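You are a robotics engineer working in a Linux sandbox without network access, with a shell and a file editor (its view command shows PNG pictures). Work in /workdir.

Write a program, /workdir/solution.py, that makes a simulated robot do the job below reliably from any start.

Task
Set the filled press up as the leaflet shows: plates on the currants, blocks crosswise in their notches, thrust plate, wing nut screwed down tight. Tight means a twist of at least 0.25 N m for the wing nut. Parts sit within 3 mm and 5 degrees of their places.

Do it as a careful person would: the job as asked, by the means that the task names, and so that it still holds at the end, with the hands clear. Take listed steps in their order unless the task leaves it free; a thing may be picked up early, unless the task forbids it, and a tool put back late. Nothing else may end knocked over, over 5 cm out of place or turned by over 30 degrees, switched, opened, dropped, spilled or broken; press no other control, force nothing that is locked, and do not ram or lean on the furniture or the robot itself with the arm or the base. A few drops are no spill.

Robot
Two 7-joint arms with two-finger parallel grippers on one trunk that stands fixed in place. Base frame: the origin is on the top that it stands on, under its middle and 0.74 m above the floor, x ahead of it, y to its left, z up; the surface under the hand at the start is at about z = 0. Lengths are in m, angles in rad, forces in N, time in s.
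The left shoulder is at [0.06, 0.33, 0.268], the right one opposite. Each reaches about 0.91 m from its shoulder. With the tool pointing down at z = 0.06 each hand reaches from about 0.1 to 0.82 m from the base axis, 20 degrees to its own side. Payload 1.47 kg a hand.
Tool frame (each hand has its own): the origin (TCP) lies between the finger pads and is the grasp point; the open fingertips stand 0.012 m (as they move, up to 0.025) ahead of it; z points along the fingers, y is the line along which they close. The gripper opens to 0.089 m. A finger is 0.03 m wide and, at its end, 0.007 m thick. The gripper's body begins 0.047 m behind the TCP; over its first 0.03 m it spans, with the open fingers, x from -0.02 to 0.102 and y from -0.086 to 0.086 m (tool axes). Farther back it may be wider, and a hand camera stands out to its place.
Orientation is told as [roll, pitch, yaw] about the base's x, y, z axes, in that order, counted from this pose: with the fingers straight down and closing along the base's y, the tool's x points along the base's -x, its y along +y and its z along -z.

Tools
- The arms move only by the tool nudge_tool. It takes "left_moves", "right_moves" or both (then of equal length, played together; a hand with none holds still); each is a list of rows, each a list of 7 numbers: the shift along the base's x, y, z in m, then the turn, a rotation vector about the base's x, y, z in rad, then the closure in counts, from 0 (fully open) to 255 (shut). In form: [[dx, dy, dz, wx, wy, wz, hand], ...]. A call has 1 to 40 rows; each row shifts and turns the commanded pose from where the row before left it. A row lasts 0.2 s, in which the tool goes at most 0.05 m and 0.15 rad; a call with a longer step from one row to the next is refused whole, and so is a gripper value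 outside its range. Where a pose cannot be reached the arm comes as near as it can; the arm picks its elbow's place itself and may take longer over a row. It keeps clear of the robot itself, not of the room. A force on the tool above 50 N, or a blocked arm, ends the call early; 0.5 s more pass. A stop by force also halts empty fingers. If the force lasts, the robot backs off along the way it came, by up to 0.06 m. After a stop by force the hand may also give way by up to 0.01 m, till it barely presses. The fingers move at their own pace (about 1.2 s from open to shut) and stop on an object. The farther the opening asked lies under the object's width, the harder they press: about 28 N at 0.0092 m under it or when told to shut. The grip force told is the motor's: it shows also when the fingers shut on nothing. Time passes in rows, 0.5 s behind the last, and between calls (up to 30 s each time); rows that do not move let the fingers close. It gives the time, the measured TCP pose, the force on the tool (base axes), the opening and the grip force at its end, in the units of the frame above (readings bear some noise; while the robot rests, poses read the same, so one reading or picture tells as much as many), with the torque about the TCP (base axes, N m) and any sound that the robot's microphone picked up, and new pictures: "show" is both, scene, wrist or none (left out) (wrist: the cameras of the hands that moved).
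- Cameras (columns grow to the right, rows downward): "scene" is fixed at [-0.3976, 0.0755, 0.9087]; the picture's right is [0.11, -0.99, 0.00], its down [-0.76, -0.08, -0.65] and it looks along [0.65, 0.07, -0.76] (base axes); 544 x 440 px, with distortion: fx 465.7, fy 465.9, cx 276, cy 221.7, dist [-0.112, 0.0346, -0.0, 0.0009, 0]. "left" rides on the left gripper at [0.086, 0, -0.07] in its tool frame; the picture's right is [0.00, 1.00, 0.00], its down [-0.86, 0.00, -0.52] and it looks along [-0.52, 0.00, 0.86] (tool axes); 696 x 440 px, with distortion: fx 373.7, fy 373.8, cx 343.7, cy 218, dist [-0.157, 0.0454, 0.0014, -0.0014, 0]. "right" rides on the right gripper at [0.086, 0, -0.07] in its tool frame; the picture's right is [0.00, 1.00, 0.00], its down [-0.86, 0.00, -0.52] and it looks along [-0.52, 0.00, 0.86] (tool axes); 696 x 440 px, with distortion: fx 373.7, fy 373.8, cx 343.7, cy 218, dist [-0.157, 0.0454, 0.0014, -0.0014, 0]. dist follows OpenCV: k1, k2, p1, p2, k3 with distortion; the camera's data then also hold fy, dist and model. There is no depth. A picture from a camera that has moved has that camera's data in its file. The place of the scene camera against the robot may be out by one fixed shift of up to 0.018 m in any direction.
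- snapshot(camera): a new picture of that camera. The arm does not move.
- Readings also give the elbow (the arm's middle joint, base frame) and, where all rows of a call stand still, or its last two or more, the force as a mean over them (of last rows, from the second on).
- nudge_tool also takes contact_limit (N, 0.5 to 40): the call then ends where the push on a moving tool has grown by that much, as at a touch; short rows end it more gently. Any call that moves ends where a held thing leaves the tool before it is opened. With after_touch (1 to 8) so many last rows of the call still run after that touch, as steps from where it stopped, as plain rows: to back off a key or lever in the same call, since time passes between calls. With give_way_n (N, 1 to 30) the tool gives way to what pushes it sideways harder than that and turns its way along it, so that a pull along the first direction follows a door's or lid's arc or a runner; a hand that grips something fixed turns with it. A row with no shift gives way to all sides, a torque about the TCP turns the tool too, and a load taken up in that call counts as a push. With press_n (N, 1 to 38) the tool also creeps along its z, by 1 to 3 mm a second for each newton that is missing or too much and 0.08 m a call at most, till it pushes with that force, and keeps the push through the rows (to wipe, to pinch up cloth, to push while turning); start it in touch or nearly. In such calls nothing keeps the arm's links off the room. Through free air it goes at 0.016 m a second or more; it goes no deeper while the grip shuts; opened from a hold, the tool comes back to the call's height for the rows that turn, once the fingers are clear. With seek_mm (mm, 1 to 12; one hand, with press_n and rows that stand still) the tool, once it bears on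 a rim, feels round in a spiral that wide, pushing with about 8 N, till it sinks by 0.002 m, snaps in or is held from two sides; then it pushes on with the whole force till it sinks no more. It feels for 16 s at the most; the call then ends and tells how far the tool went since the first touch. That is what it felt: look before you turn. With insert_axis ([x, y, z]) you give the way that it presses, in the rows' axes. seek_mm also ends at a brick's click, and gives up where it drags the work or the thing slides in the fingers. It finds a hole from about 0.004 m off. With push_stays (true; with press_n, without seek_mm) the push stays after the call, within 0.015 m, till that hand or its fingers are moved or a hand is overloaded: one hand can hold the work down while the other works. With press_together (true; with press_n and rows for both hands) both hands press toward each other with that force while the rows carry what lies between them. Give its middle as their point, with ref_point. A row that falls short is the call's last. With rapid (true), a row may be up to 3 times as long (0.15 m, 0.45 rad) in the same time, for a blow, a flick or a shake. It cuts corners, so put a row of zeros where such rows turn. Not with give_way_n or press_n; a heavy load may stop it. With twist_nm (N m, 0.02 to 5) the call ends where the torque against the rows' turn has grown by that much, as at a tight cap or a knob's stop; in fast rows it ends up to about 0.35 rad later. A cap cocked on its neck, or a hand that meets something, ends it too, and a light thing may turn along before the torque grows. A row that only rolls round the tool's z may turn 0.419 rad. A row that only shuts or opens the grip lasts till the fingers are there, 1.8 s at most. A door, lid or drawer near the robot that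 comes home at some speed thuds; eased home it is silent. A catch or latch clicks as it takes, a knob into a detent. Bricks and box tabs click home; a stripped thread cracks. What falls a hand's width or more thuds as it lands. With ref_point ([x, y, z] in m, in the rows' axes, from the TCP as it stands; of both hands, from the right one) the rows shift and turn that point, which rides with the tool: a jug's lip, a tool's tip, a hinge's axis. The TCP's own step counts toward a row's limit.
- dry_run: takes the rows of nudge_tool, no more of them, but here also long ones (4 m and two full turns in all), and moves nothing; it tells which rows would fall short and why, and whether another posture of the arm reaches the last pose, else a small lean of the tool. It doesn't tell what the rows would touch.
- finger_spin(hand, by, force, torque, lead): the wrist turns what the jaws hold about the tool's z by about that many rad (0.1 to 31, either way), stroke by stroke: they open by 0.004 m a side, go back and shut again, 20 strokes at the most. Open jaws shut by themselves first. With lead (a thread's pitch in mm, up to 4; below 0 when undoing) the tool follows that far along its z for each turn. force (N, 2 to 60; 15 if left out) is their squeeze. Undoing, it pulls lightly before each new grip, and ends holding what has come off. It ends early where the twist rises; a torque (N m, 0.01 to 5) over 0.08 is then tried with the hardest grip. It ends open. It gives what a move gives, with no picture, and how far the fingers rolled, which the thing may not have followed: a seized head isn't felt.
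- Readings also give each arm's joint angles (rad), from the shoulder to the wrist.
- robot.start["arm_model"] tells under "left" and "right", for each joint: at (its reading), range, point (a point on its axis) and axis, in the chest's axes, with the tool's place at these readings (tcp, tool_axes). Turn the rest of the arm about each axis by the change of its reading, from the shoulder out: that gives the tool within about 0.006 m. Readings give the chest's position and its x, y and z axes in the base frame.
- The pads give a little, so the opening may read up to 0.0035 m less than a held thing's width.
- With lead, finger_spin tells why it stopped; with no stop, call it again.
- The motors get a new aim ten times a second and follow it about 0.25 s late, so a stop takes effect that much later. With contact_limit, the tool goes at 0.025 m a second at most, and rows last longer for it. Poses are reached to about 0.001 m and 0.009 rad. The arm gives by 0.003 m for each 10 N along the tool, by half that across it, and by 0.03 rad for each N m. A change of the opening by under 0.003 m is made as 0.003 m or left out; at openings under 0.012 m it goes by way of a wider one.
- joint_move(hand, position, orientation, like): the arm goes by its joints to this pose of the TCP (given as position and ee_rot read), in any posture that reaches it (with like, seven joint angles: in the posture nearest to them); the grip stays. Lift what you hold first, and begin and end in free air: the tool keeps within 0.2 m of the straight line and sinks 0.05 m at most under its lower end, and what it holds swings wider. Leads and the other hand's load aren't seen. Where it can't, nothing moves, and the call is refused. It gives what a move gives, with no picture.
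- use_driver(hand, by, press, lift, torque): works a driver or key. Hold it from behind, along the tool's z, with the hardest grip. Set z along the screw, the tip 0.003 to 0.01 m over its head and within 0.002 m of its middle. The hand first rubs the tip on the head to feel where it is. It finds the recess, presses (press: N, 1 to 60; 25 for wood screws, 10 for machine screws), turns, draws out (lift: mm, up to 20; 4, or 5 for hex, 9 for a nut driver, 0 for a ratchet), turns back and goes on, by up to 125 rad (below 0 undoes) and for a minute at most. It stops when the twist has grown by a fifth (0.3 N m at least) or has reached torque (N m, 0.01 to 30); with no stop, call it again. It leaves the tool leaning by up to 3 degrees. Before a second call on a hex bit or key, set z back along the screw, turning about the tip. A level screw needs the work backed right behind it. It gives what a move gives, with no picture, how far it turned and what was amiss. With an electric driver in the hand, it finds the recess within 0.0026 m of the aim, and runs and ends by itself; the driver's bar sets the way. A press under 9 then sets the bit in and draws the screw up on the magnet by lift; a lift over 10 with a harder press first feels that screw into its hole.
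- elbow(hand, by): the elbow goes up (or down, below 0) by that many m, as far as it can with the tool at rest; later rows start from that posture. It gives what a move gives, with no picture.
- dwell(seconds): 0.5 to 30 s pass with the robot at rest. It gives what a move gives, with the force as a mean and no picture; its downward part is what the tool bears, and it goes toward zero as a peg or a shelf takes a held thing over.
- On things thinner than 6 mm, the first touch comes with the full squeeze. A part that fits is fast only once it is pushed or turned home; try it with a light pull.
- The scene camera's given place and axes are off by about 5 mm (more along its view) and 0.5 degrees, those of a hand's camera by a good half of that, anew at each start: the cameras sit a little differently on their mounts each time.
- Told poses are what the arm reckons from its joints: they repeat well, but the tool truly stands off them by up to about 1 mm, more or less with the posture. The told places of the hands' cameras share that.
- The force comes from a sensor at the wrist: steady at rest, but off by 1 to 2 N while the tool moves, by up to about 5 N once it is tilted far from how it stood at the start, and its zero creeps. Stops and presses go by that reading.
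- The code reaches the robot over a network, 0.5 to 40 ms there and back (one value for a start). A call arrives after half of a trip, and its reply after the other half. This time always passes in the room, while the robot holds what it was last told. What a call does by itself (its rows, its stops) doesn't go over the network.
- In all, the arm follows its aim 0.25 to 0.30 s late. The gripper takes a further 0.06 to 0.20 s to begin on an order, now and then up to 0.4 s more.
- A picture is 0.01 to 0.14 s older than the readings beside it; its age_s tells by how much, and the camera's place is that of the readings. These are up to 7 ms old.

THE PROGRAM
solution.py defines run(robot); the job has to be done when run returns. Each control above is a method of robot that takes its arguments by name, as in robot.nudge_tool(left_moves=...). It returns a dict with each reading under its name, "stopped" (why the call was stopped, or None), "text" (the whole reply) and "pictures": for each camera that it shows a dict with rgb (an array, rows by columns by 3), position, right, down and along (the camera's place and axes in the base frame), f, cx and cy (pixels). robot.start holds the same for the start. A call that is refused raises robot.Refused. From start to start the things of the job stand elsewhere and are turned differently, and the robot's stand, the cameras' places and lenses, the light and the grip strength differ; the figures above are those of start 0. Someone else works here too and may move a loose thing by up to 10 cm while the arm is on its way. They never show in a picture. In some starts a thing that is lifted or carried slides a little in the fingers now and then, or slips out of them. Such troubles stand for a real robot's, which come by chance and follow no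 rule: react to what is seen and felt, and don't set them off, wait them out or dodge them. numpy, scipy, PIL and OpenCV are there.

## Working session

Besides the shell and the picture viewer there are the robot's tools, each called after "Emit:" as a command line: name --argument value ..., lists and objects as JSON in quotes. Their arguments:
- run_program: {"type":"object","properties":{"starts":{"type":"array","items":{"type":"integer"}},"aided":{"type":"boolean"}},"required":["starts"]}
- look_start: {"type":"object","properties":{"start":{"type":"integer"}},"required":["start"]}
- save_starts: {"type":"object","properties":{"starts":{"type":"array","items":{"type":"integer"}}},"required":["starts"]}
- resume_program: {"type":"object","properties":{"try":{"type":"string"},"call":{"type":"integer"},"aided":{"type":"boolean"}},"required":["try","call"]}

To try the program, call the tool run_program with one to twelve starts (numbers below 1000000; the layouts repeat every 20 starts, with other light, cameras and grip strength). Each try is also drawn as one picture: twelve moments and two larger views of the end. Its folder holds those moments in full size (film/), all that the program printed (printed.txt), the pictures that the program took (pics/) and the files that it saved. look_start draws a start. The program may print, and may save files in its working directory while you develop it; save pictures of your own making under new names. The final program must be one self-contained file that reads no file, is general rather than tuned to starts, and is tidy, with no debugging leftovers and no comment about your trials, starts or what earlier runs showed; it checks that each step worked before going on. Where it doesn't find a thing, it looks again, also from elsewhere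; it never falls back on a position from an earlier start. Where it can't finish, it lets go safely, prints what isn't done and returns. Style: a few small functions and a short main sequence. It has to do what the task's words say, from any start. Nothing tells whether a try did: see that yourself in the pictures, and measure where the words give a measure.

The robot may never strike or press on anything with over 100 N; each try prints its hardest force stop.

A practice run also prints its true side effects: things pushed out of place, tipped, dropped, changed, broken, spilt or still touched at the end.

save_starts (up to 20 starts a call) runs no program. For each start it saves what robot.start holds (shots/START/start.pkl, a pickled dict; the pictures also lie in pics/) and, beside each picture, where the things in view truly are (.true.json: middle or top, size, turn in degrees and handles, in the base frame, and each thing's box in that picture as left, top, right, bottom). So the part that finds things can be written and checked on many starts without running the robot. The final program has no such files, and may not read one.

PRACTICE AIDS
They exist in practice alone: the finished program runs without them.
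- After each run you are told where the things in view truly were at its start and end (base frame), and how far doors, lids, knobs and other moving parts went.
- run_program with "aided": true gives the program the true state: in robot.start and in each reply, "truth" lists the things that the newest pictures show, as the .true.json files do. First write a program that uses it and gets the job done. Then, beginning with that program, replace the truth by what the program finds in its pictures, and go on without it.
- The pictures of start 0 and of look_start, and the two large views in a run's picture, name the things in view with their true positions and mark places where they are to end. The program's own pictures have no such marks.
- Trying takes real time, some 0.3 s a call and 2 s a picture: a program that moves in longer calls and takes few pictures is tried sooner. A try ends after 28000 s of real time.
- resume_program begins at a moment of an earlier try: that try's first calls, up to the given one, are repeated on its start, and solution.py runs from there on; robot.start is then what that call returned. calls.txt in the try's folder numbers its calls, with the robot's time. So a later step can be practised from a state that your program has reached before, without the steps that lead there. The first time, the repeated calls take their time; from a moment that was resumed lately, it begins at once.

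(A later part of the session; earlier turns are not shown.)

```bash
cd /workdir && cat src/d_arm.py src/e_motion.py src/f_bench.py
```

```text
# ---------------------------------------------------------------- the arms

# Balls that cover an arm that stands straight up: joints before the ball, place from the shoulder, radius.
ARM_BALLS = np.array([
    [0, 0, 0, -0.24, 0.065], [0, 0, 0, -0.18, 0.06], [0, 0, 0, -0.12, 0.06], [1, 0, 0, -0.06, 0.06],
    [1, 0, 0, 0, 0.07], [2, 0, 0.075, 0, 0.065], [2, 0, 0.07, 0.06, 0.06], [2, 0, 0.02, 0.12, 0.06],
    [2, 0, 0, 0.18, 0.055], [3, 0.02, 0, 0.24, 0.055], [3, 0.053, 0, 0.293, 0.06], [4, 0.053, -0.07, 0.293, 0.065],
    [4, 0.01, -0.07, 0.34, 0.06], [4, -0.015, -0.03, 0.39, 0.055], [4, -0.025, 0, 0.44, 0.05],
    [5, -0.025, 0, 0.49, 0.05], [5, -0.025, -0.02, 0.54, 0.05], [5, -0.025, -0.05, 0.59, 0.045],
    [5, -0.025, -0.06, 0.635, 0.048], [6, -0.025, 0, 0.635, 0.05], [6, -0.1, 0, 0.63, 0.055],
    [6, -0.1, 0, 0.68, 0.05], [7, -0.1, 0, 0.73, 0.048]])


def hand_balls(opening):
    """Balls that cover the gripper and its camera, in the tool frame."""
    half, tip = opening / 2, 0.026 - 1.8 * opening ** 2
    side = [[x, half + 0.004, z, 0.008] for x in (-0.008, 0.008) for z in (tip - 0.007, tip - 0.02)]
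    side += [[0, half + 0.012, -0.018, 0.016], [0, 0.035 + 0.6 * half, -0.05, 0.024], [0, 0.02, -0.1, 0.04]]
    middle = [[0, 0, -0.066, 0.028], [-0.04, 0, -0.095, 0.026], [0.05, 0, -0.09, 0.026], [0.088, 0, -0.08, 0.03]]
    return np.vstack([side, np.array(side) * [1, -1, 1, 1], middle])


def finger_solids(opening):
    """What the fingers hide from the hand's camera, in the tool frame."""
    half, tip = opening / 2, 0.027 - 1.8 * opening ** 2
    finger = [box(-0.0165, 0.0165, half, half + 0.014, tip - 0.055, tip),
              solid(rectangle(-0.019, 0.019, half + 0.006, half + 0.022, tip - 0.036),
                    rectangle(-0.019, 0.019, 0.01, 0.048 + 0.8 * half, -0.05))]
    return finger + placed(HALF_TURN, finger)


class Linkage:
    """The kinematics of one arm. Its methods take many postures at once."""

    def __init__(self, start, hand):
        model, chest = start['arm_model'][hand], np.array(start['chest position'])
        self.range = np.array(model['range']) + [0.12, -0.12]
        self.range[3] = 0.03, self.range[3, 1] + 0.07
        self.points, self.axes = model['point'] + chest, model['axis'] / norm(model['axis'], axis=1, keepdims=True)
        tool = np.eye(4)
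        tool[:3, :3] = Rotation.from_matrix(np.transpose(model['tool_axes'])).as_matrix()
        tool[:3, 3] = model['tcp'] + chest
        upright = self.links(-np.array([model['at']]))[0]
        self.points = np.array([carry(link, point) for link, point in zip(upright, self.points)])
        self.axes = np.array([link[:3, :3] @ axis for link, axis in zip(upright, self.axes)])
        self.tool, self.shoulder, self.sense = upright[7] @ tool, self.points[1], np.sign(self.axes[0, 2])

    def links(self, postures):
        turns = np.tile(np.eye(4), (len(postures), 8, 1, 1))
        spins = Rotation.from_rotvec((postures[..., None] * self.axes).reshape(-1, 3)).as_matrix().reshape(-1, 7, 3, 3)
        turns[:, 1:, :3, :3] = spins
        turns[:, 1:, :3, 3] = self.points - np.einsum('njab,jb->nja', spins, self.points)
        for joint in range(2, 8):
            turns[:, joint] = turns[:, joint - 1] @ turns[:, joint]
        return turns

    def tools(self, postures):
        return self.links(postures)[:, 7] @ self.tool

    def balls(self, postures, on_tool):
        """The middles and the radii of the balls of the arm and of those that ride on its tool."""
        links = self.links(postures)
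        middles = np.c_[ARM_BALLS[:, 1:4] * [1, self.sense, 1] + self.shoulder, np.ones(len(ARM_BALLS))]
        arm = np.einsum('nbij,bj->nbi', links[:, ARM_BALLS[:, 0].astype(int), :3], middles)
        tool = np.einsum('nij,bj->nbi', (links[:, 7] @ self.tool)[:, :3], np.c_[on_tool[:, :3], np.ones(len(on_tool))])
        return np.concatenate([arm, tool], axis=1), np.r_[ARM_BALLS[:, 4], on_tool[:, 3]]

    def solve(self, goals, postures):
        """Postures for the tool poses, from those given and with the same third joint, and which get there."""
        goals, postures = np.asarray(goals), np.array(postures, float)
        for _ in range(40):
            links = self.links(postures)
            tools = links[:, 7] @ self.tool
            turn = Rotation.from_matrix(goals[:, :3, :3] @ tools[:, :3, :3].swapaxes(1, 2)).as_rotvec()
            error = np.c_[goals[:, :3, 3] - tools[:, :3, 3], 0.3 * turn]
            axes = np.einsum('njab,jb->nja', links[:, :7, :3, :3], self.axes) * (np.arange(7) != 2)[:, None]
            points = np.einsum('njab,jb->nja', links[:, :7, :3, :3], self.points) + links[:, :7, :3, 3]
            slopes = np.concatenate([np.cross(axes, tools[:, None, :3, 3] - points), 0.3 * axes], axis=2)
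            step = (slopes @ np.linalg.solve(slopes.swapaxes(1, 2) @ slopes + 2e-4 * np.eye(6), error[..., None]))[..., 0]
            postures = np.clip(postures + step / np.maximum(1, abs(step).max(1, keepdims=True) / 0.4), *self.range.T)
            if abs(step).max() < 1e-4:
                break
        return postures, norm(error, axis=1) < 5e-4

    def guesses(self, goal):
        """Elbow-up postures to start solve() from: the arm in an upright plane, and leaning to either side."""
        sense, (dx, dy) = self.sense, goal[:2, 3] - self.shoulder[:2]
        bearing = np.arctan2(dy, dx)
        roll = (numbers(goal @ DOWN)[3] - bearing) % (2 * np.pi) - np.pi
        return np.array([[sense * (bearing - 0.7 * lean), 0.3, sense * lean, 1.9, 0, 1, -sense * roll]
                         for lean in (0, 0.6, -0.6)])


LEVERS = np.array([0.7, 0.7, 0.4, 0.55, 0.3, 0.3, 0.12])      # how far each joint moves the arm, m per rad
Option = collections.namedtuple('Option', 'cost label posture')


class Arm:
    """One arm: its readings, its camera, and moves that keep clear of everything the bench knows."""

    def __init__(self, bench, hand):
        self.bench, self.hand, self.linkage = bench, hand, Linkage(bench.state, hand)
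        self.lens = inv(self.tool()) @ camera_of(bench.state['pictures'][hand])
        self.rest = np.array([0.9 * np.sign(self.linkage.shoulder[1]) * self.linkage.sense, -0.5, 0, 0.8, 0, 1.9, 0])
        self.closure, self.parked, self.trail = 0, False, []
        self.held, self.held_width = None, 0.0      # held is a Part in the tool frame

    def reading(self, name):
        return np.array(self.bench.state[f'{self.hand}_{name}'])

    def tool(self):
        return pose(*self.reading('position'), *self.reading('ee_rot')[::-1]) @ DOWN

    def other(self):
        return next(arm for arm in self.bench.arms if arm is not self)

    def on_tool(self, opening=None):
        """Balls that cover the hand and what it holds; with an opening given, the empty hand."""
        hand = hand_balls(opening or self.reading('grip_width'))
        if opening or not self.held:
            return hand
        return np.vstack([hand, np.pad(self.held.points(), ((0, 0), (0, 1)), constant_values=0.002)])

    def balls(self, resting=False):
        posture = self.rest if resting else self.reading('joint angles')
        middles, radii = self.linkage.balls(posture[None], self.on_tool())
        return np.c_[middles[0], radii]

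    def view(self):
        """The newest picture of this hand's camera."""
        blind = placed(self.tool(), finger_solids(self.reading('grip_width')))
        return View(self.bench.state['pictures'][self.hand], self.tool() @ self.lens, blind,
                    np.vstack([self.balls()[:12], self.other().balls()[:len(ARM_BALLS)]]))

    def look(self):
        self.rows([np.zeros(6)], show='wrist')
        return self.view()

    def gaps(self, postures, solids, opening=None, alone=False):
        """For each posture, the gap from each moving ball to each solid and to each other ball."""
        middles, radii = self.linkage.balls(postures, self.on_tool(opening))
        others = self.other().balls(resting=alone)
        middles = middles.astype(np.float32)
        balls = np.concatenate([middles[:, :9], np.tile(np.float32(others[:, :3]), (len(middles), 1, 1))], axis=1)
        apart = (middles ** 2).sum(2)[..., None] + (balls ** 2).sum(2)[:, None] - 2 * middles @ balls.swapaxes(1, 2)
        gaps = [np.sqrt(abs(apart)) - np.float32(np.r_[radii[:9], others[:, 3]])]
        gaps[0][:, :len(ARM_BALLS) - 5, :9] = 1
        gaps += [distance(middles, [np.float32(faces)])[..., None] for faces in solids]
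        return (np.concatenate(gaps, axis=2) - np.float32(radii[:, None]))[:, 5:]

    def options(self, ways, solids, opening=None, alone=False):
        """Those of the ways, pairs of a label and a list of tool poses, that the arm can go; the roomiest first.

        Each option has the posture at the way's first pose. With alone, the other arm is taken to be parked.
        """
        if not ways:
            return []
        paths, now = np.array([path for _, path in ways]), self.reading('joint angles')
        index = np.repeat(np.arange(len(paths)), 3)
        postures = np.vstack([self.linkage.guesses(path[0]) for path in paths])
        first, cost = postures, abs(postures[:, 2] - now[2]) if self.held else 0.3 * abs(postures[:, 2])
        for stage in range(paths.shape[1]):
            postures, good = self.linkage.solve(paths[index, stage], postures)
            first = postures if stage == 0 else first
            index, postures, first, cost = index[good], postures[good], first[good], cost[good]
            if not len(index):
                return []
            gaps = self.gaps(postures, solids, opening, alone)
            links, hand = gaps[:, :len(ARM_BALLS) - 5].min((1, 2)), gaps[:, len(ARM_BALLS) - 5:].min((1, 2))
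            cost = cost + 8 * np.maximum(0.04 - links, 0) + 15 * np.maximum((0.008 if stage else 0.03) - hand, 0)
            cost = cost + np.maximum(abs(postures[:, [3, 6]] - [1.65, 0]) - [1.15, 2.5], 0).sum(1)
            good = (links > 0.008) & (hand > (0.012 if stage == 0 else -0.001))
            index, postures, first, cost = index[good], postures[good], first[good], cost[good]
            if not len(index):
                return []
        cost = cost + 0.1 * abs(first - now) @ LEVERS
        return [Option(cost[best], ways[index[best]][0], first[best]) for best in np.argsort(cost)]

    def stopovers(self, end):
        """Postures near one end of a route: with the tool raised straight, and raised, shifted and turned at random."""
        tool = self.linkage.tools(end[None])[0]
        out = (tool[:3, 3] - self.linkage.shoulder) * [1, 1, 0]
        tools = [shifted(tool, out * pull * (0.4 / norm(out) - 1) + [0, 0, max(0.06, level - tool[2, 3])])
                 for level, pull in itertools.product((0, 0.25, 0.35, 0.48), (0, 0.5, 1))]
        draws = np.random.default_rng(0).uniform(-1, 1, (80, 6)) * np.linspace(0.2, 1, 80)[:, None]
        tools += [shifted(tool, [0.2 * x, 0.2 * y, 0.05 + 0.3 * abs(z)]) @ pose(0, 0, 0, yaw, 0.5 * pitch, 0.5 * roll)
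                  for x, y, z, yaw, pitch, roll in draws]
        postures, good = self.linkage.solve(tools, [end] * len(tools))
        return postures[good]

    def route(self, goal):
        """Postures that lead to the goal with room all the way; none if there is no such way."""
        ends = np.array([self.reading('joint angles'), goal])
        nodes, solids = np.vstack([ends, *self.trail, *map(self.stopovers, ends)]), self.bench.obstacles()
        at_ends = self.gaps(ends, solids).min(0)

        def penalties(postures):
            gaps = self.gaps(postures, solids)
            room = np.where(gaps < at_ends - 0.004, gaps, 1).min((1, 2))
            return np.where(room > 0.012, 30 * np.maximum(0.04 - room, 0), np.inf)

        lengths, penalty = abs(nodes[:, None] - nodes) @ LEVERS + 0.1, penalties(nodes)
        costs, checked, best = lengths + np.maximum.outer(penalty, penalty), set(), (np.inf, [])
        while len(checked) < 250:
            least, towards = dijkstra(costs, indices=1, return_predecessors=True)
            if best[0] <= least[0] + 1e-6 + 0.02 * len(checked):
                break
            way = [0]
            while way[-1] != 1:
                way.append(towards[way[-1]])
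            for a, b in set(zip(way, way[1:])) - checked:
                checked.add((a, b))
                costs[a, b] = costs[b, a] = lengths[a, b] + penalties(np.linspace(nodes[a], nodes[b], int(lengths[a, b] / 0.02))).max()
            best = min(best, (costs[way[:-1], way[1:]].sum(), way))
        return list(nodes[best[1]])

    def swing(self, posture):
        x, y, z, yaw, pitch, roll = numbers(self.linkage.tools(posture[None])[0] @ DOWN).tolist()
        return self.bench.call('joint_move', hand=self.hand, position=[x, y, z], orientation=[roll, pitch, yaw],
                               like=posture.tolist())

    def follow(self, route):
        """Goes along a route, gently if it carries something; tells whether it was stopped."""
        def cut(size):
            return [posture for a, b in zip(route, route[1:]) for posture in np.linspace(a, b, int(size(abs(b - a))) + 2)[1:]]

        self.parked, self.trail = False, route
        if not self.held:
            return any(map(self.swing, cut(lambda turns: turns[:5].max() / 1.1)))
        if abs(route[-1] - route[0])[[2, 4]].max() > 0.3:
            return any(map(self.swing, cut(lambda turns: turns @ LEVERS / 0.2)))
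        tools = [self.tool(), *self.linkage.tools(np.array(cut(lambda turns: max(turns @ LEVERS / 0.04, turns.sum() / 0.13))))]
        return self.rows([step_between(a, b) for a, b in zip(tools, tools[1:])])

    def travel(self, options):
        """Goes to the first of the options that a route leads to, and gives its label."""
        for option in options[:12]:
            route = self.route(option.posture)
            with contextlib.suppress(self.bench.robot.Refused):
                if route and self.follow(route):
                    raise Trouble(f'the {self.hand} arm was stopped on its way')
                if route:
                    return option.label
        raise Trouble(f'the {self.hand} arm finds no clear way')

    def rows(self, steps, **how):
        """Runs rows of shift and turn; tells whether they were stopped."""
        rows = [[*map(float, step), self.closure] for step in steps]
        return any(self.bench.call('nudge_tool', **{self.hand + '_moves': rows[first:first + 40]}, **how)
                   for first in range(0, len(rows), 40))

    def move(self, step, pace=0.02, **how):
        """A straight move by at most pace a row; tells whether it was stopped."""
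        step = np.pad(step, (0, 6 - len(step)))
        count = int(max(norm(step[:3]) / pace, norm(step[3:]) / 0.12)) + 1
        return self.rows([step / count] * count, **how)

    def glide(self, goal, pace=0.02, **how):
        return self.move(step_between(self.tool(), goal), pace, **how)

    def back_off(self, way, pace=0.02):
        self.glide(self.tool() @ pose(z=-way), pace)

    def fingers(self, opening):
        self.closure = int(round(255 * max(0, 1 - opening / 0.089)))
        self.rows([np.zeros(6)])

    def park(self):
        """Folds the arm up over its own base, turned outward."""
        if not self.parked:
            self.travel([Option(0, None, self.rest)])
        self.parked = True


# ---------------------------------------------------------------- the bench

class Bench:
    """The robot and all that it has seen: the fixed things, the loose parts and the stack on the press."""

    def __init__(self, robot):
        self.robot, self.state = robot, robot.start
        self.arms = [Arm(self, 'left'), Arm(self, 'right')]
        self.main, self.press = self.arms[0], None
        self.room, self.loose, self.stack = list(MAST), [], []
        self.on_table, self.blocked = [], []        # points where the table is known to be; tool poses that could not be reached

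    def call(self, control, **arguments):
        """Works a control, and tells whether it was stopped. Raises Trouble if a held part has been lost."""
        self.state = getattr(self.robot, control)(**arguments)
        for arm in self.arms:
            if arm.held and arm.reading('grip_width') < arm.held_width - 0.005:
                lost, arm.held = arm.held, None
                x, y = (arm.tool() @ lost.place)[:2, 3]
                self.loose.append(Part(lost.kind, pose(x, y, RIM * (norm(self.press[:2, 3] - [x, y]) < 0.11)), sure=False))
                print('SLIP', lost.kind.name, N, mm(arm.tool() @ lost.place))  # DEBUG
                raise Trouble(f'the {lost.kind.name} slipped out of the fingers')
        return bool(self.state['stopped'])

    def standing(self):
        """Everything but the table and the loose parts."""
        press = [] if self.press is None else placed(self.press, PRESS)
        return self.room + press + [faces for part in self.stack for faces in part.solids()]

    def on_press(self, part):
        x, y, z = carry(inv(self.press), part.points().mean(0))
        return np.hypot(x, y) < 0.11 and z > 0.1

    def obstacles(self, but=None):
        rim = [] if self.press is None else placed(self.press, [cylinder(0.086, 0, RIM)])
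        return [TABLE] + rim + self.standing() + [faces for part in self.loose if part is not but for faces in part.solids()]

    def notice(self, views, wanted=None, fallen=None):
        """Brings the list of loose parts up to date with pictures, which have to show the wanted part.

        The fallen part is looked for all round its place, in any attitude.
        """
        solids, (eye, along) = self.standing(), views[0].camera[:3, [3, 2]].T
        middle, span = (fallen.place[:3, 3], 0.3) if fallen else (eye + along * eye[2] / max(-along[2], 0.6), min(0.5, 1.3 * eye[2]))
        plain = [part for part in self.loose if part is wanted or part.sure and any(
            norm((part.place - view.camera)[:3, 3]) < 0.5 and view.shows(part.points() + [0, 0, 0.002], solids).mean() > 0.9
            for view in views)]
        self.loose = [part for part in self.loose if part not in plain and part is not fallen]
        found = [seen for kind in KINDS for seen in spot(views, kind, middle, span, solids)]
        for part in plain + [fallen] * bool(fallen):
            flat = part.place[2, 2] > 0.999 and abs(part.place[2, 3]) < 0.001
            part.place, share = fit(views, part.kind, part.place, ON_TABLE if flat else ANYHOW, solids)
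            found += [(1.1, share, part)] if share > 0.5 else []
        if fallen:
            fallen.sure = True
            found += hunt(views, fallen.kind, middle, solids + [faces for _, share, part in found if share > 0.7 for faces in part.solids()])
        for match, share, part in sorted(found, key=lambda seen: -0.5 * seen[0] - seen[1]):
            near = min(norm(part.place[:3, 3] - arm.linkage.shoulder) for arm in self.arms) < 0.95
            if near and match + share > 1.25 and not any(part.overlaps(other) for other in self.loose + self.stack):
                self.loose.append(part)
                self.on_table.append(part.place[:2, 3])


def find_furniture(bench):
    """Finds the press, the leaflet and the wall behind it; turns the hands to look round until it has."""
    scene = bench.state['pictures']['scene']
    views = [View(scene, camera_of(scene), balls=np.vstack([arm.balls() for arm in bench.arms]))]
    views += [arm.view() for arm in bench.arms]
    spins = [-1.3 * np.sign(arm.reading('joint angles')[6]) * np.eye(7)[6] for arm in bench.arms]
    for turn in range(4):
        for arm, spin in zip(bench.arms, spins):
            arm.swing(arm.reading('joint angles') + spin)
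            views.append(arm.look())
        if turn:
            sure, press = search(views, PRESS_PATTERN, (0.4, 0), 0.55, 0.005, [0], MAST)[0]
            plain, leaflet = search(views, LEAFLET_PATTERN, (0.5, 0), 0.75, 0.008, all_round(90), MAST + placed(press, PRESS))[0]
            print('furniture', sure, plain)  # DEBUG
            if sure > 0.4 and plain > 0.95:
                break
    if sure < 0.4:
        raise Trouble('the press is not to be seen')
    bench.press = press
    bench.room += placed(leaflet, [LEAFLET])
    yaws = numbers(leaflet)[3] + np.radians(np.arange(-25, 26))
    sure, wall = search(views[1:], WALL_PATTERN, leaflet[:2, 3], 0.8, 0.006, yaws, bench.standing())[0]
    print('wall', sure, mm(inv(wall) @ press))  # DEBUG
    bench.room += placed(wall, [WALL] if sure > 0.3 else [])
    bench.main = min(bench.arms, key=lambda arm: norm(arm.linkage.shoulder - press[:3, 3]) - 0.1 * (arm.hand == 'left'))
    bench.on_table += [press[:2, 3], leaflet[:2, 3]] + [arm.linkage.shoulder[:2] for arm in bench.arms]
    return views[1:]


def fit_staves(views, press, spread, solids=()):
    """The share of the staves' edges that fit, the press's pose, and the error of the camera's mount."""
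    solids = list(solids) + placed(press, [SPINDLE])
    shown = [STAVES[view.shows(carry(press, STAVES[:, 0]), solids), :2] for view in views]

    def projected(values):
        place, mount = press @ pose(*values[:4]), pose(*values[4:])
        return [view.project(carry(place, pairs), view.camera @ mount) for view, pairs in zip(views, shown)]

    if not all(map(len, shown)):
        return 0.0, press, pose()
    values, share = align(projected, [view.channel('wood edge') for view in views], spread, (10, 7, 5, 3, 2, 2))
    return share, press @ pose(*values[:4]), pose(*values[4:])


def measure_press(bench):
    """Looks at the press from all sides, for its exact pose and for how the main hand's camera truly sits."""
    arm, views = bench.main, []
    bearing = np.arctan2(*(bench.press[:2, 3] - arm.linkage.shoulder[:2])[::-1])
    for turn, height in zip(np.linspace(-2.6, 2.6, 6), (0.4, 0.29) * 3):
        ways = [(None, [pose(*bench.press[:2, 3], height, bearing + turn) @ HALF_TURN @ DOWN])]
        arm.travel(arm.options(ways, bench.obstacles()))
        views.append(arm.look())
    centre = search(views, PRESS_PATTERN, bench.press[:2, 3], 0.13, 0.002, [0])[0][1]
    spout = search(views, SPOUT_PATTERN, centre[:2, 3], 0.15, 0.002, all_round(120), placed(centre, PRESS[:3]))[0][1]
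    share, press, mount = max((fit_staves(views, centre @ pose(yaw=numbers(spout)[3] + more), [0.005, 0.005, 1e-6, 0.05] + [0.005] * 6)
                               for more in (-0.07, 0, 0.07)), key=lambda found: found[0])
    print('press', '%.2f' % share, mm(press), 'mount', mm(mount))  # DEBUG
    if share < 0.5:
        raise Trouble('the staves of the basket cannot be made out')
    bench.press, arm.lens = press, arm.lens @ mount
    for view in views:
        view.camera = view.camera @ mount
    return views


def survey(bench):
    views = find_furniture(bench)
    bench.main.other().park()
    for view in views + measure_press(bench):
        bench.notice([view])
    print('survey', sorted(part.kind.name[-5:] for part in bench.loose))  # DEBUG
    dump(bench, 'survey')  # DEBUG


def look_at(bench, arm, point, bearings):
    """A close picture of a point from one of these sides; none if the arm can't get there."""
    ways = [(3 * (height + back), [pose(*point, bearing) @ pose(back, 0, height) @ HALF_TURN @ DOWN])
            for bearing in bearings for height, back in ((0.18, 0.04), (0.28, 0.02), (0.18, 0.16), (0.3, 0.1), (0.25, 0.25))]
    options = sorted(arm.options(ways, bench.obstacles()), key=lambda option: option.cost + option.label)
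    if not any(arm.route(option.posture) for option in options[:6]):
        return []
    arm.travel(options)
    return [arm.look()]


def examine(bench, doubtful):
    """Looks from four sides at where a part may be, and lists what lies there, whichever way up."""
    for arm in (bench.main, bench.main.other()):
        arm.other().park()
        arm.fingers(0.089)
        views = [view for side in all_round(4) for view in look_at(bench, arm, doubtful.place[:3, 3], side + all_round(3, 4))]
        if len(views) > 1:
            dump(bench, 'examine', views)  # DEBUG
            bench.notice(views, fallen=doubtful)
            print('  examined', [mm(p.place) for p in bench.loose if p.kind is doubtful.kind])  # DEBUG
            return
    bench.loose = [part for part in bench.loose if part is not doubtful]


def look_around(bench, kind):
    """Searches the press and the table round it until a part of this kind is listed."""
    spots = [pose(z=RIM)] + [pose(yaw=bearing) @ pose(radius) for radius, count in ((0.28, 6), (0.55, 10)) for bearing in all_round(count)]
    for place in bench.press @ np.array(spots):
        if distance(place[:3, 3] + [0, 0, 0.4], bench.room) > 0.05:
            examine(bench, Part(kind, place))
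        if any(part.kind is kind for part in bench.loose):
            return
    raise Impasse(f'a {kind.name} is nowhere to be seen')
```

```bash
cd /workdir && cat src/g_handling.py src/h_task.py
```

```text
# ---------------------------------------------------------------- moving parts

def opening_for(grip):
    return grip.width + 0.014


def approach(place, grip):
    """The tool's way to a grip: where it sees the whole part from, where it slows down, and the grip itself."""
    tool = place @ grip.hold @ pose(z=0.018, roll=grip.lean) @ pose(z=-0.018)
    return [tool @ pose(inv(grip.hold)[0, 3], 0, -0.09), tool @ pose(z=-0.035), tool]


def ways_to_take(arm, choices, solids, alone=True):
    """The arm's options among pairs of a part's place and a grip; those with the fingers down come first."""
    options = [option._replace(cost=option.cost + (place @ grip.hold)[2, 2] + 1 + 3 * abs(grip.lean))
               for opening in {opening_for(grip) for _, grip in choices}
               for option in arm.options([(choice, approach(*choice)) for choice in choices if opening_for(choice[1]) == opening],
                                         solids, opening, alone) for place, grip in [option.label]]
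    return sorted(options, key=lambda option: option.cost)


def ways_to(bench, arm, part, grips):
    choices = [(part.place, grip) for grip in grips if (part.place @ grip.hold)[2, 2] < -0.3
               and sum(abs(part.place @ grip.hold - tool).max() < 0.03 for tool in bench.blocked) < 2]
    return ways_to_take(arm, choices, bench.obstacles(part))


def release(arm):
    arm.held = None
    arm.fingers(min(arm.held_width + 0.012, 0.089))
    arm.back_off(0.03, 0.01)
    arm.back_off(0.07)


def close_on(arm, kind, place, grip):
    """Goes the rest of an approach and shuts the fingers; backs off if the part is not between them."""
    hover, low, tool = approach(place, grip)
    arm.held_width = grip.width
    arm.fingers(opening_for(grip))
    blocked = arm.glide(low) or arm.glide(tool, 0.005, contact_limit=5)
    if not blocked:
        arm.fingers(0)
    print('  closed', blocked, arm.reading('grip_width'), grip.width)  # DEBUG
    if blocked or abs(arm.reading('grip_width') - grip.width) > 0.005:
        arm.bench.blocked.append(place @ grip.hold)
        release(arm)
        raise Trouble(f'the {kind.name} was not between the fingers')
    arm.held = Part(kind, max((inv(grip.hold) @ turn for turn in kind.turns), key=lambda held: held[1, 1]))
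    arm.held_width = arm.reading('grip_width')


def measure_held(arm, solids=()):
    """Sees how the part sits in the fingers now, if the camera shows it."""
    view, part = arm.look(), arm.held
    place, share = fit([view], part.kind, arm.tool() @ part.place, IN_HAND if abs(part.place[1, 1]) > 0.95 else ANYHOW, solids)
    print('  held', mm(DOWN @ inv(arm.tool()) @ place), 'share %.2f' % share)  # DEBUG
    dump(arm.bench, 'held')  # DEBUG
    part.sure = share > 0.4
    if part.sure:
        part.place = inv(arm.tool()) @ place
    return view


def grasp(bench, arm, part, grips):
    """Takes a loose part with one of the grips, and lifts it."""
    arm.other().park()
    arm.fingers(0.05)
    expected, grip = arm.travel(ways_to(bench, arm, part, grips))
    bench.notice([arm.look()], part)
    dump(bench, 'hover')  # DEBUG
    print('  seen', part in bench.loose, mm(part.place), 'was off by', mm(inv(expected) @ part.place))  # DEBUG
    part.sure = False
    if part not in bench.loose:
        bench.loose.append(part)
        raise Trouble(f'the {part.kind.name} is no longer where it was')
    if norm(step_between(expected, part.place) * [10, 10, 10, 1, 1, 1]) > 0.3 or not ways_to(bench, arm, part, [grip]):
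        part.sure = True
        raise Trouble(f'the {part.kind.name} lies otherwise than it seemed')
    close_on(arm, part.kind, part.place, grip)
    bench.loose.remove(part)
    if bench.on_press(part):
        arm.move([0, 0, SPINDLE_TOP + 0.02 - part.place[2, 3]], 0.005, contact_limit=10)
    else:
        arm.back_off(0.035, 0.01)
    measure_held(arm)


def free_places(bench, kind):
    """Places on the bare table, among those where things have stood, with the main hand's cost of taking a part there."""
    spots = carry(bench.press, np.vstack([arc(radius, 0.02, count=25)[1:] for radius in (0.21, 0.27, 0.33, 0.39)]))
    fence = ConvexHull(bench.on_table).equations
    room = np.minimum(distance(spots, bench.obstacles()[1:]), 0.07 - (spots[:, :2] @ fence[:, :2].T + fence[:, 2]).max(1))
    for arm in bench.arms:
        room = np.minimum(room, norm((spots - arm.linkage.shoulder)[:, :2], axis=1) - 0.12)
    choices = [(pose(x, y, 0, yaw), kind.holds[0]) for x, y, _ in spots[room > min(0.085, np.sort(room)[-6])] for yaw in all_round(6)]
    options = ways_to_take(bench.main, choices, bench.obstacles())
    return {id(option.label): (option.label[0], option.cost) for option in reversed(options)}.values()


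def put_aside(bench, arm):
    """Sets the held part down on the table within the main hand's reach, upright if the grip allows it."""
    arm.other().park()
    part, places = arm.held, free_places(bench, arm.held.kind)
    for rest in part.kind.rests:
        tools = [(place @ turn @ rest @ inv(part.place), cost) for place, cost in places for turn in part.kind.turns[:2]]
        ways = [((tool, cost), [shifted(tool, [0, 0, 0.06]), shifted(tool, [0, 0, 0.004]), tool @ pose(z=-0.1)]) for tool, cost in tools]
        options = sorted(arm.options(ways, bench.obstacles()), key=lambda option: option.cost + 2 * option.label[1])
        if options:
            break
    arm.glide(shifted(arm.travel(options)[0], [0, 0, 0.06]))
    measure_held(arm)
    arm.move([0, 0, -0.08], 0.002, contact_limit=3)
    part.place, part.sure = arm.tool() @ part.place, False
    bench.loose.append(part)
    release(arm)
    part.place, share = fit([arm.look()], part.kind, part.place, ANYHOW)
    part.sure = share > 0.55
    print('  put aside', mm(part.place), '%.2f' % share)  # DEBUG


def fit_together(one, other):
    """Whether a hand can come to the other grip while the one is held."""
    balls, coming = hand_balls(one.width + 0.012), hand_balls(opening_for(other))
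    gaps = norm(carry(one.hold, balls[:, :3])[:, None] - carry(other.hold, coming[:, :3]), axis=-1)
    return (gaps - balls[:, 3:] - coming[:, 3]).min() > 0.002 and one.hold[:3, 2] @ other.hold[:3, 2] < 0.4 and not other.lean


def meetings(giver, grip):
    """Places in the air for the held part at which each hand comes from its own side."""
    ends = np.array([arm.linkage.shoulder for arm in (giver, giver.other())])
    across = unit(ends[1] - ends[0])
    facing = Rotation.align_vectors([across], [unit(giver.held.place[2, :3] - grip.hold[:3, 2])])[0]
    for x, y, z, roll in itertools.product((0.2, 0.32), (-0.2, -0.1, 0, 0.1, 0.2), (-0.13, -0.05, 0.08), all_round(8)):
        place = pose(*ends.mean(0) + [x, y, z])
        place[:3, :3] = (Rotation.from_rotvec(roll * across) * facing).as_matrix()
        yield place, grip


def hand_over(bench, giver):
    """Passes the held part to the other hand, which takes it by its upper side."""
    taker, part = giver.other(), giver.held
    grips = [grip for grip in part.kind.tops if fit_together(Grip(inv(part.place), giver.held_width, 0), grip)]
    taking = ways_to_take(taker, [choice for grip in grips for choice in meetings(giver, grip)], bench.obstacles())
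    ways = [(cost + 3 * place[2, 3] + (norm((place - bench.press)[:2, 3]) < 0.17), [place @ inv(part.place)]) for cost, (place, _), _ in taking]
    giving = giver.options(sorted(ways, key=lambda way: way[0])[:400], bench.obstacles())
    taker.fingers(0.05)
    for option in sorted(giving, key=lambda option: option.cost + option.label)[:18:3]:
        if giver.route(option.posture):
            giver.travel([option])
            measure_held(giver)
            options = ways_to_take(taker, [(giver.tool() @ part.place, grip) for grip in grips], bench.obstacles(), alone=False)
            if any(taker.route(option.posture) for option in options[:6]):
                grip = taker.travel(options)[1]
                measure_held(giver)
                dump(bench, 'meet')  # DEBUG
                close_on(taker, part.kind, giver.tool() @ part.place, grip)
                release(giver)
                measure_held(taker)
                return
    raise Trouble(f'the hands find no way to turn the {part.kind.name} over')


def bring_near(bench, parts):
    """Sets one of the parts upright within the main hand's reach; one that lies tipped over goes by both hands."""
    for tipped in (False, True):
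        choices = []
        for arm, part in itertools.product(bench.arms, parts):
            tops = part.kind.tops
            grips = [grip for grip in part.kind.grips if any(fit_together(grip, top) for top in tops)] if tipped else tops
            choices += [(option.cost, arm, part, grips) for option in ways_to(bench, arm, part, grips)[:1]]
        if choices:
            _, arm, part, grips = min(choices, key=lambda choice: choice[0])
            print('BRING', arm.hand, part.kind.name, 'tipped' * tipped, mm(part.place), N)  # DEBUG
            grasp(bench, arm, part, grips)
            if tipped:
                hand_over(bench, arm)
            return put_aside(bench, arm.other() if tipped else arm)
    parts[0].sure = False
    raise Trouble(f'neither hand can take the {parts[0].kind.name} as it lies')


# ---------------------------------------------------------------- the job

STROKE, PLAY = np.pi, 0.6       # how far one stroke turns the nut, and how far the fingers turn before they meet its wings
TWIST = 0.55                    # N m, with some to spare


def attempt(bench, step, *arguments):
    """Repeats a step until it reports success, putting right what went wrong in between."""
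    for _ in range(24):
        try:
            for arm in bench.arms:
                if arm.held:
                    put_aside(bench, arm)
            for part in [part for part in bench.loose if not part.sure]:
                examine(bench, part)
            if step(bench, *arguments):
                return
        except (Trouble, bench.robot.Refused) as trouble:
            print(f'Trying again: {trouble}.')
            dump(bench, 'trouble')  # DEBUG
    raise Impasse('the step keeps failing')


def take(bench, kind):
    """Gets a part of this kind into the main hand; tells whether it has, or has only had to prepare for it."""
    if not any(part.kind is kind for part in bench.loose):
        look_around(bench, kind)
    parts = list(filter(bench.on_press, bench.loose)) or [part for part in bench.loose if part.kind is kind]
    choices = [(option.cost, part) for part in parts if part.kind is kind
               for option in ways_to(bench, bench.main, part, kind.holds)[:1]]
    print('TAKE', kind.name, N, len(parts), len(choices))  # DEBUG
    if choices:
        grasp(bench, bench.main, min(choices, key=lambda choice: choice[0])[1], kind.holds)
    else:
        bring_near(bench, parts)
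    return bool(choices)


def drift(bench, view, solids):
    """How the press seems displaced in a close picture: the error of the arm's reckoning in this posture."""
    stack = [faces for part in bench.stack for faces in part.solids()]
    share, press, _ = fit_staves([view], bench.press, [0.001, 0.001, 0.001, 0.003] + [1e-6] * 6, stack + solids)
    print('  drift %.2f' % share, mm(inv(bench.press) @ press))  # DEBUG
    return press @ inv(bench.press) if share > 0.5 and norm((press - bench.press)[:3, 3]) < 0.003 else pose()


def lower_onto(bench, slots, turns=(0,)):
    """Brings the held part over one of the slots and lowers it till it touches; the tool keeps room for the turns."""
    arm, part = bench.main, bench.main.held
    above = 0.018 if part.kind.colour == 'wood' else SPINDLE_TOP + 0.008 - slots[0][2, 3]
    aside = 0.012 * (part.kind is PLATE)        # clear of the spindle until the plate's cut-out is lined up with it
    ways = [(slot, [slot @ pose(0, 2 * aside, above + 0.018) @ inv(part.place)]
             + [slot @ pose(yaw=turn) @ inv(part.place) for turn in turns]) for slot in slots]
    slot = arm.travel(arm.options(ways, bench.room))
    measure_held(arm, placed(bench.press, [SPINDLE]))
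    arm.glide(slot @ pose(0, aside, above) @ inv(part.place), 0.01)
    view = measure_held(arm, placed(bench.press, [SPINDLE]))
    if not part.sure:
        raise Trouble(f'the {part.kind.name} cannot be made out in the fingers')
    seen = drift(bench, view, placed(arm.tool(), part.solids())) @ slot
    for _ in range(2):
        arm.glide(seen @ pose(z=above) @ inv(part.place), 0.004, contact_limit=4)
    touched = arm.move([0, 0, -above - 0.008], 0.001, contact_limit=3)
    print('  down', touched, mm(inv(seen) @ arm.tool() @ part.place), arm.reading('wrist_force'), arm.reading('torque'), N)  # DEBUG
    return slot


def leave_on_press(bench):
    """Lets go of the held part, and sees where it has come to rest."""
    arm, part = bench.main, bench.main.held
    part.place, part.sure = arm.tool() @ part.place, False
    bench.loose.append(part)
    release(arm)
    view = arm.look()
    place, share = fit([view], part.kind, part.place, ANYHOW, bench.standing()[len(bench.room):][:1])
    part.place, part.sure = inv(drift(bench, view, placed(place, part.kind.solids))) @ place, share > 0.45
    print('  lies', mm(inv(bench.press) @ part.place), 'share %.2f' % share, mm(part.place))  # DEBUG
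    dump(bench, 'placed')  # DEBUG


def fill(bench, kind, slots):
    """Puts one more part into a slot; tells whether all slots were already filled."""
    for part in [part for part in bench.loose if part.kind is kind and any(map(part.sits_in, slots))]:
        bench.loose.remove(part)
        bench.stack.append(part)
    empty = [slot for slot in slots if not any(part.sits_in(slot) for part in bench.stack if part.kind is kind)]
    if empty and take(bench, kind):
        lower_onto(bench, [slot @ turn for slot in empty for turn in kind.turns])
        leave_on_press(bench)
    return not empty


def turn_nut(bench, angle, step, **how):
    """Turns the hand clockwise about the spindle; tells whether it was stopped."""
    arm, count = bench.main, int(abs(angle) / step) + 1
    return arm.rows([[0, 0, 0, 0, 0, -angle / count]] * count, **how)


def start_nut(bench):
    """Sets the nut on the spindle and turns it in; tells whether the thread has taken it."""
    if not take(bench, NUT):
        return False
    arm = bench.main
    lower_onto(bench, [bench.press @ pose(z=SPINDLE_TOP - 0.004, yaw=yaw) for yaw in all_round(24)], np.linspace(0, -STROKE - PLAY, 4))
    axis = ((arm.tool() @ arm.held.place) - arm.tool())[:3, 3] * [1, 1, 0]
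    jammed = turn_nut(bench, STROKE, 0.135, press_n=4, ref_point=axis.tolist(), twist_nm=0.15)
    print('  turned in', jammed, mm(inv(bench.press) @ arm.tool() @ arm.held.place), arm.reading('torque'), N)  # DEBUG
    if jammed:
        turn_nut(bench, -STROKE, 0.135, ref_point=axis.tolist())
    before = arm.tool()
    caught = arm.move([0, 0, 0.006], 0.0005, contact_limit=7)
    print('  caught', caught, mm(inv(bench.press) @ arm.tool() @ arm.held.place), arm.reading('wrist_force'), N)  # DEBUG
    if not caught:
        arm.move([0, 0, 0.03], 0.01)
        raise Trouble('the thread did not take the wing nut')
    arm.glide(before, 0.002)
    leave_on_press(bench)
    bench.stack.append(bench.loose.pop())
    return True


def see_nut(bench):
    """Finds the nut on the spindle, however far it has been turned."""
    view, nut = bench.main.look(), bench.stack[-1]
    starts = [bench.press @ pose(z=z, yaw=yaw) for yaw in all_round(12, 2) for z in SPINDLE_TOP - np.array([0.006, 0.016])]
    spindle = placed(bench.press, [SPINDLE])
    start = max((refine([view], NUT, start, ANYHOW[0], spindle, (9, 5, 3, 2)) for start in starts), key=lambda fitted: fitted[1])[0]
    place, share = fit([view], NUT, start, ANYHOW, spindle)
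    print('  nut', mm(inv(bench.press) @ place), '%.2f' % share, N)  # DEBUG
    dump(bench, 'nut')  # DEBUG
    if share < 0.4 or norm((place - bench.press)[:2, 3]) > 0.005:
        raise Trouble('the wing nut is not to be seen on the spindle')
    nut.place = place
    return nut


def screw_down(bench, seat):
    """Drives the nut's wings round with the open fingers, stroke by stroke, until it is tight on its seat."""
    arm, over = bench.main, [0, 0, 0.05]
    yaw = numbers(see_nut(bench).place)[3] - 0.36
    tools = [pose(*bench.press[:2, 3], seat + 0.029, yaw + half) @ DOWN for half in (0, np.pi)]
    arm.fingers(0.056)
    tool = arm.travel(arm.options([(tool, [shifted(tool, over)] + [tool @ pose(yaw=turn) for turn in np.linspace(0, STROKE + PLAY, 4)])
                                   for tool in tools], bench.room))
    for _ in range(20):
        arm.glide(shifted(tool, over))
        if arm.glide(tool, 0.005, contact_limit=5):
            arm.back_off(0.08)
            raise Trouble('the fingers came down on the wing nut')
        if turn_nut(bench, STROKE + PLAY, 0.145, twist_nm=0.25):
            break
        turn_nut(bench, -PLAY, 0.31)
        arm.move(over)
        turn_nut(bench, -STROKE, 0.4)
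    slack = arm.reading('torque')[2]
    for _ in range(24):
        arm.rows([[0, 0, 0, 0, 0, -0.025]] * 2 + [np.zeros(6)] * 2)
        twist = arm.reading('torque')[2]
        if twist > TWIST:
            break
    print('  twist', slack, twist, _, N)  # DEBUG
    turn_nut(bench, -0.4, 0.1)
    arm.back_off(0.08)
    return twist > TWIST and abs(see_nut(bench).place[2, 3] - seat) < 0.003


def build(bench):
    """Does the steps of the job, and names each when it is done."""
    def pair(level, yaw):
        return [bench.press @ pose(z=level, yaw=yaw + half) @ pose(y=NOTCH) for half in (0, np.pi)]

    yield attempt(bench, fill, PLATE, pair(CURRANTS, 0))
    level = np.mean([part.place[2, 3] for part in bench.stack]) + PLATE.height
    for layer in (1, 2, 3):
        yield attempt(bench, fill, BLOCK, pair(level - LAP, layer * np.pi / 2))
        level += BLOCK.height - LAP
    yield attempt(bench, fill, THRUST, [bench.press @ pose(z=level)])
    yield attempt(bench, start_nut)
    yield attempt(bench, screw_down, level + THRUST.height)


def withdraw(bench):
    """Sets down what the hands still hold, and takes them away from the work."""
    for arm in bench.arms:
        with contextlib.suppress(Trouble, Impasse, bench.robot.Refused):
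            if arm.held:
                put_aside(bench, arm)
            arm.park()


def run(robot):
    bench = Bench(robot)
    to_do = ['the plates', 'the first layer of blocks', 'the second layer', 'the third layer', 'the thrust plate',
             'setting the wing nut on', 'tightening it']
    try:
        survey(bench)
        for _ in build(bench):
            to_do.pop(0)
        print('The press is set up and the wing nut is tight.')
    except (Impasse, Trouble, robot.Refused) as trouble:
        print(f'Not done: {", ".join(to_do)}; {trouble}.')
    withdraw(bench)
```

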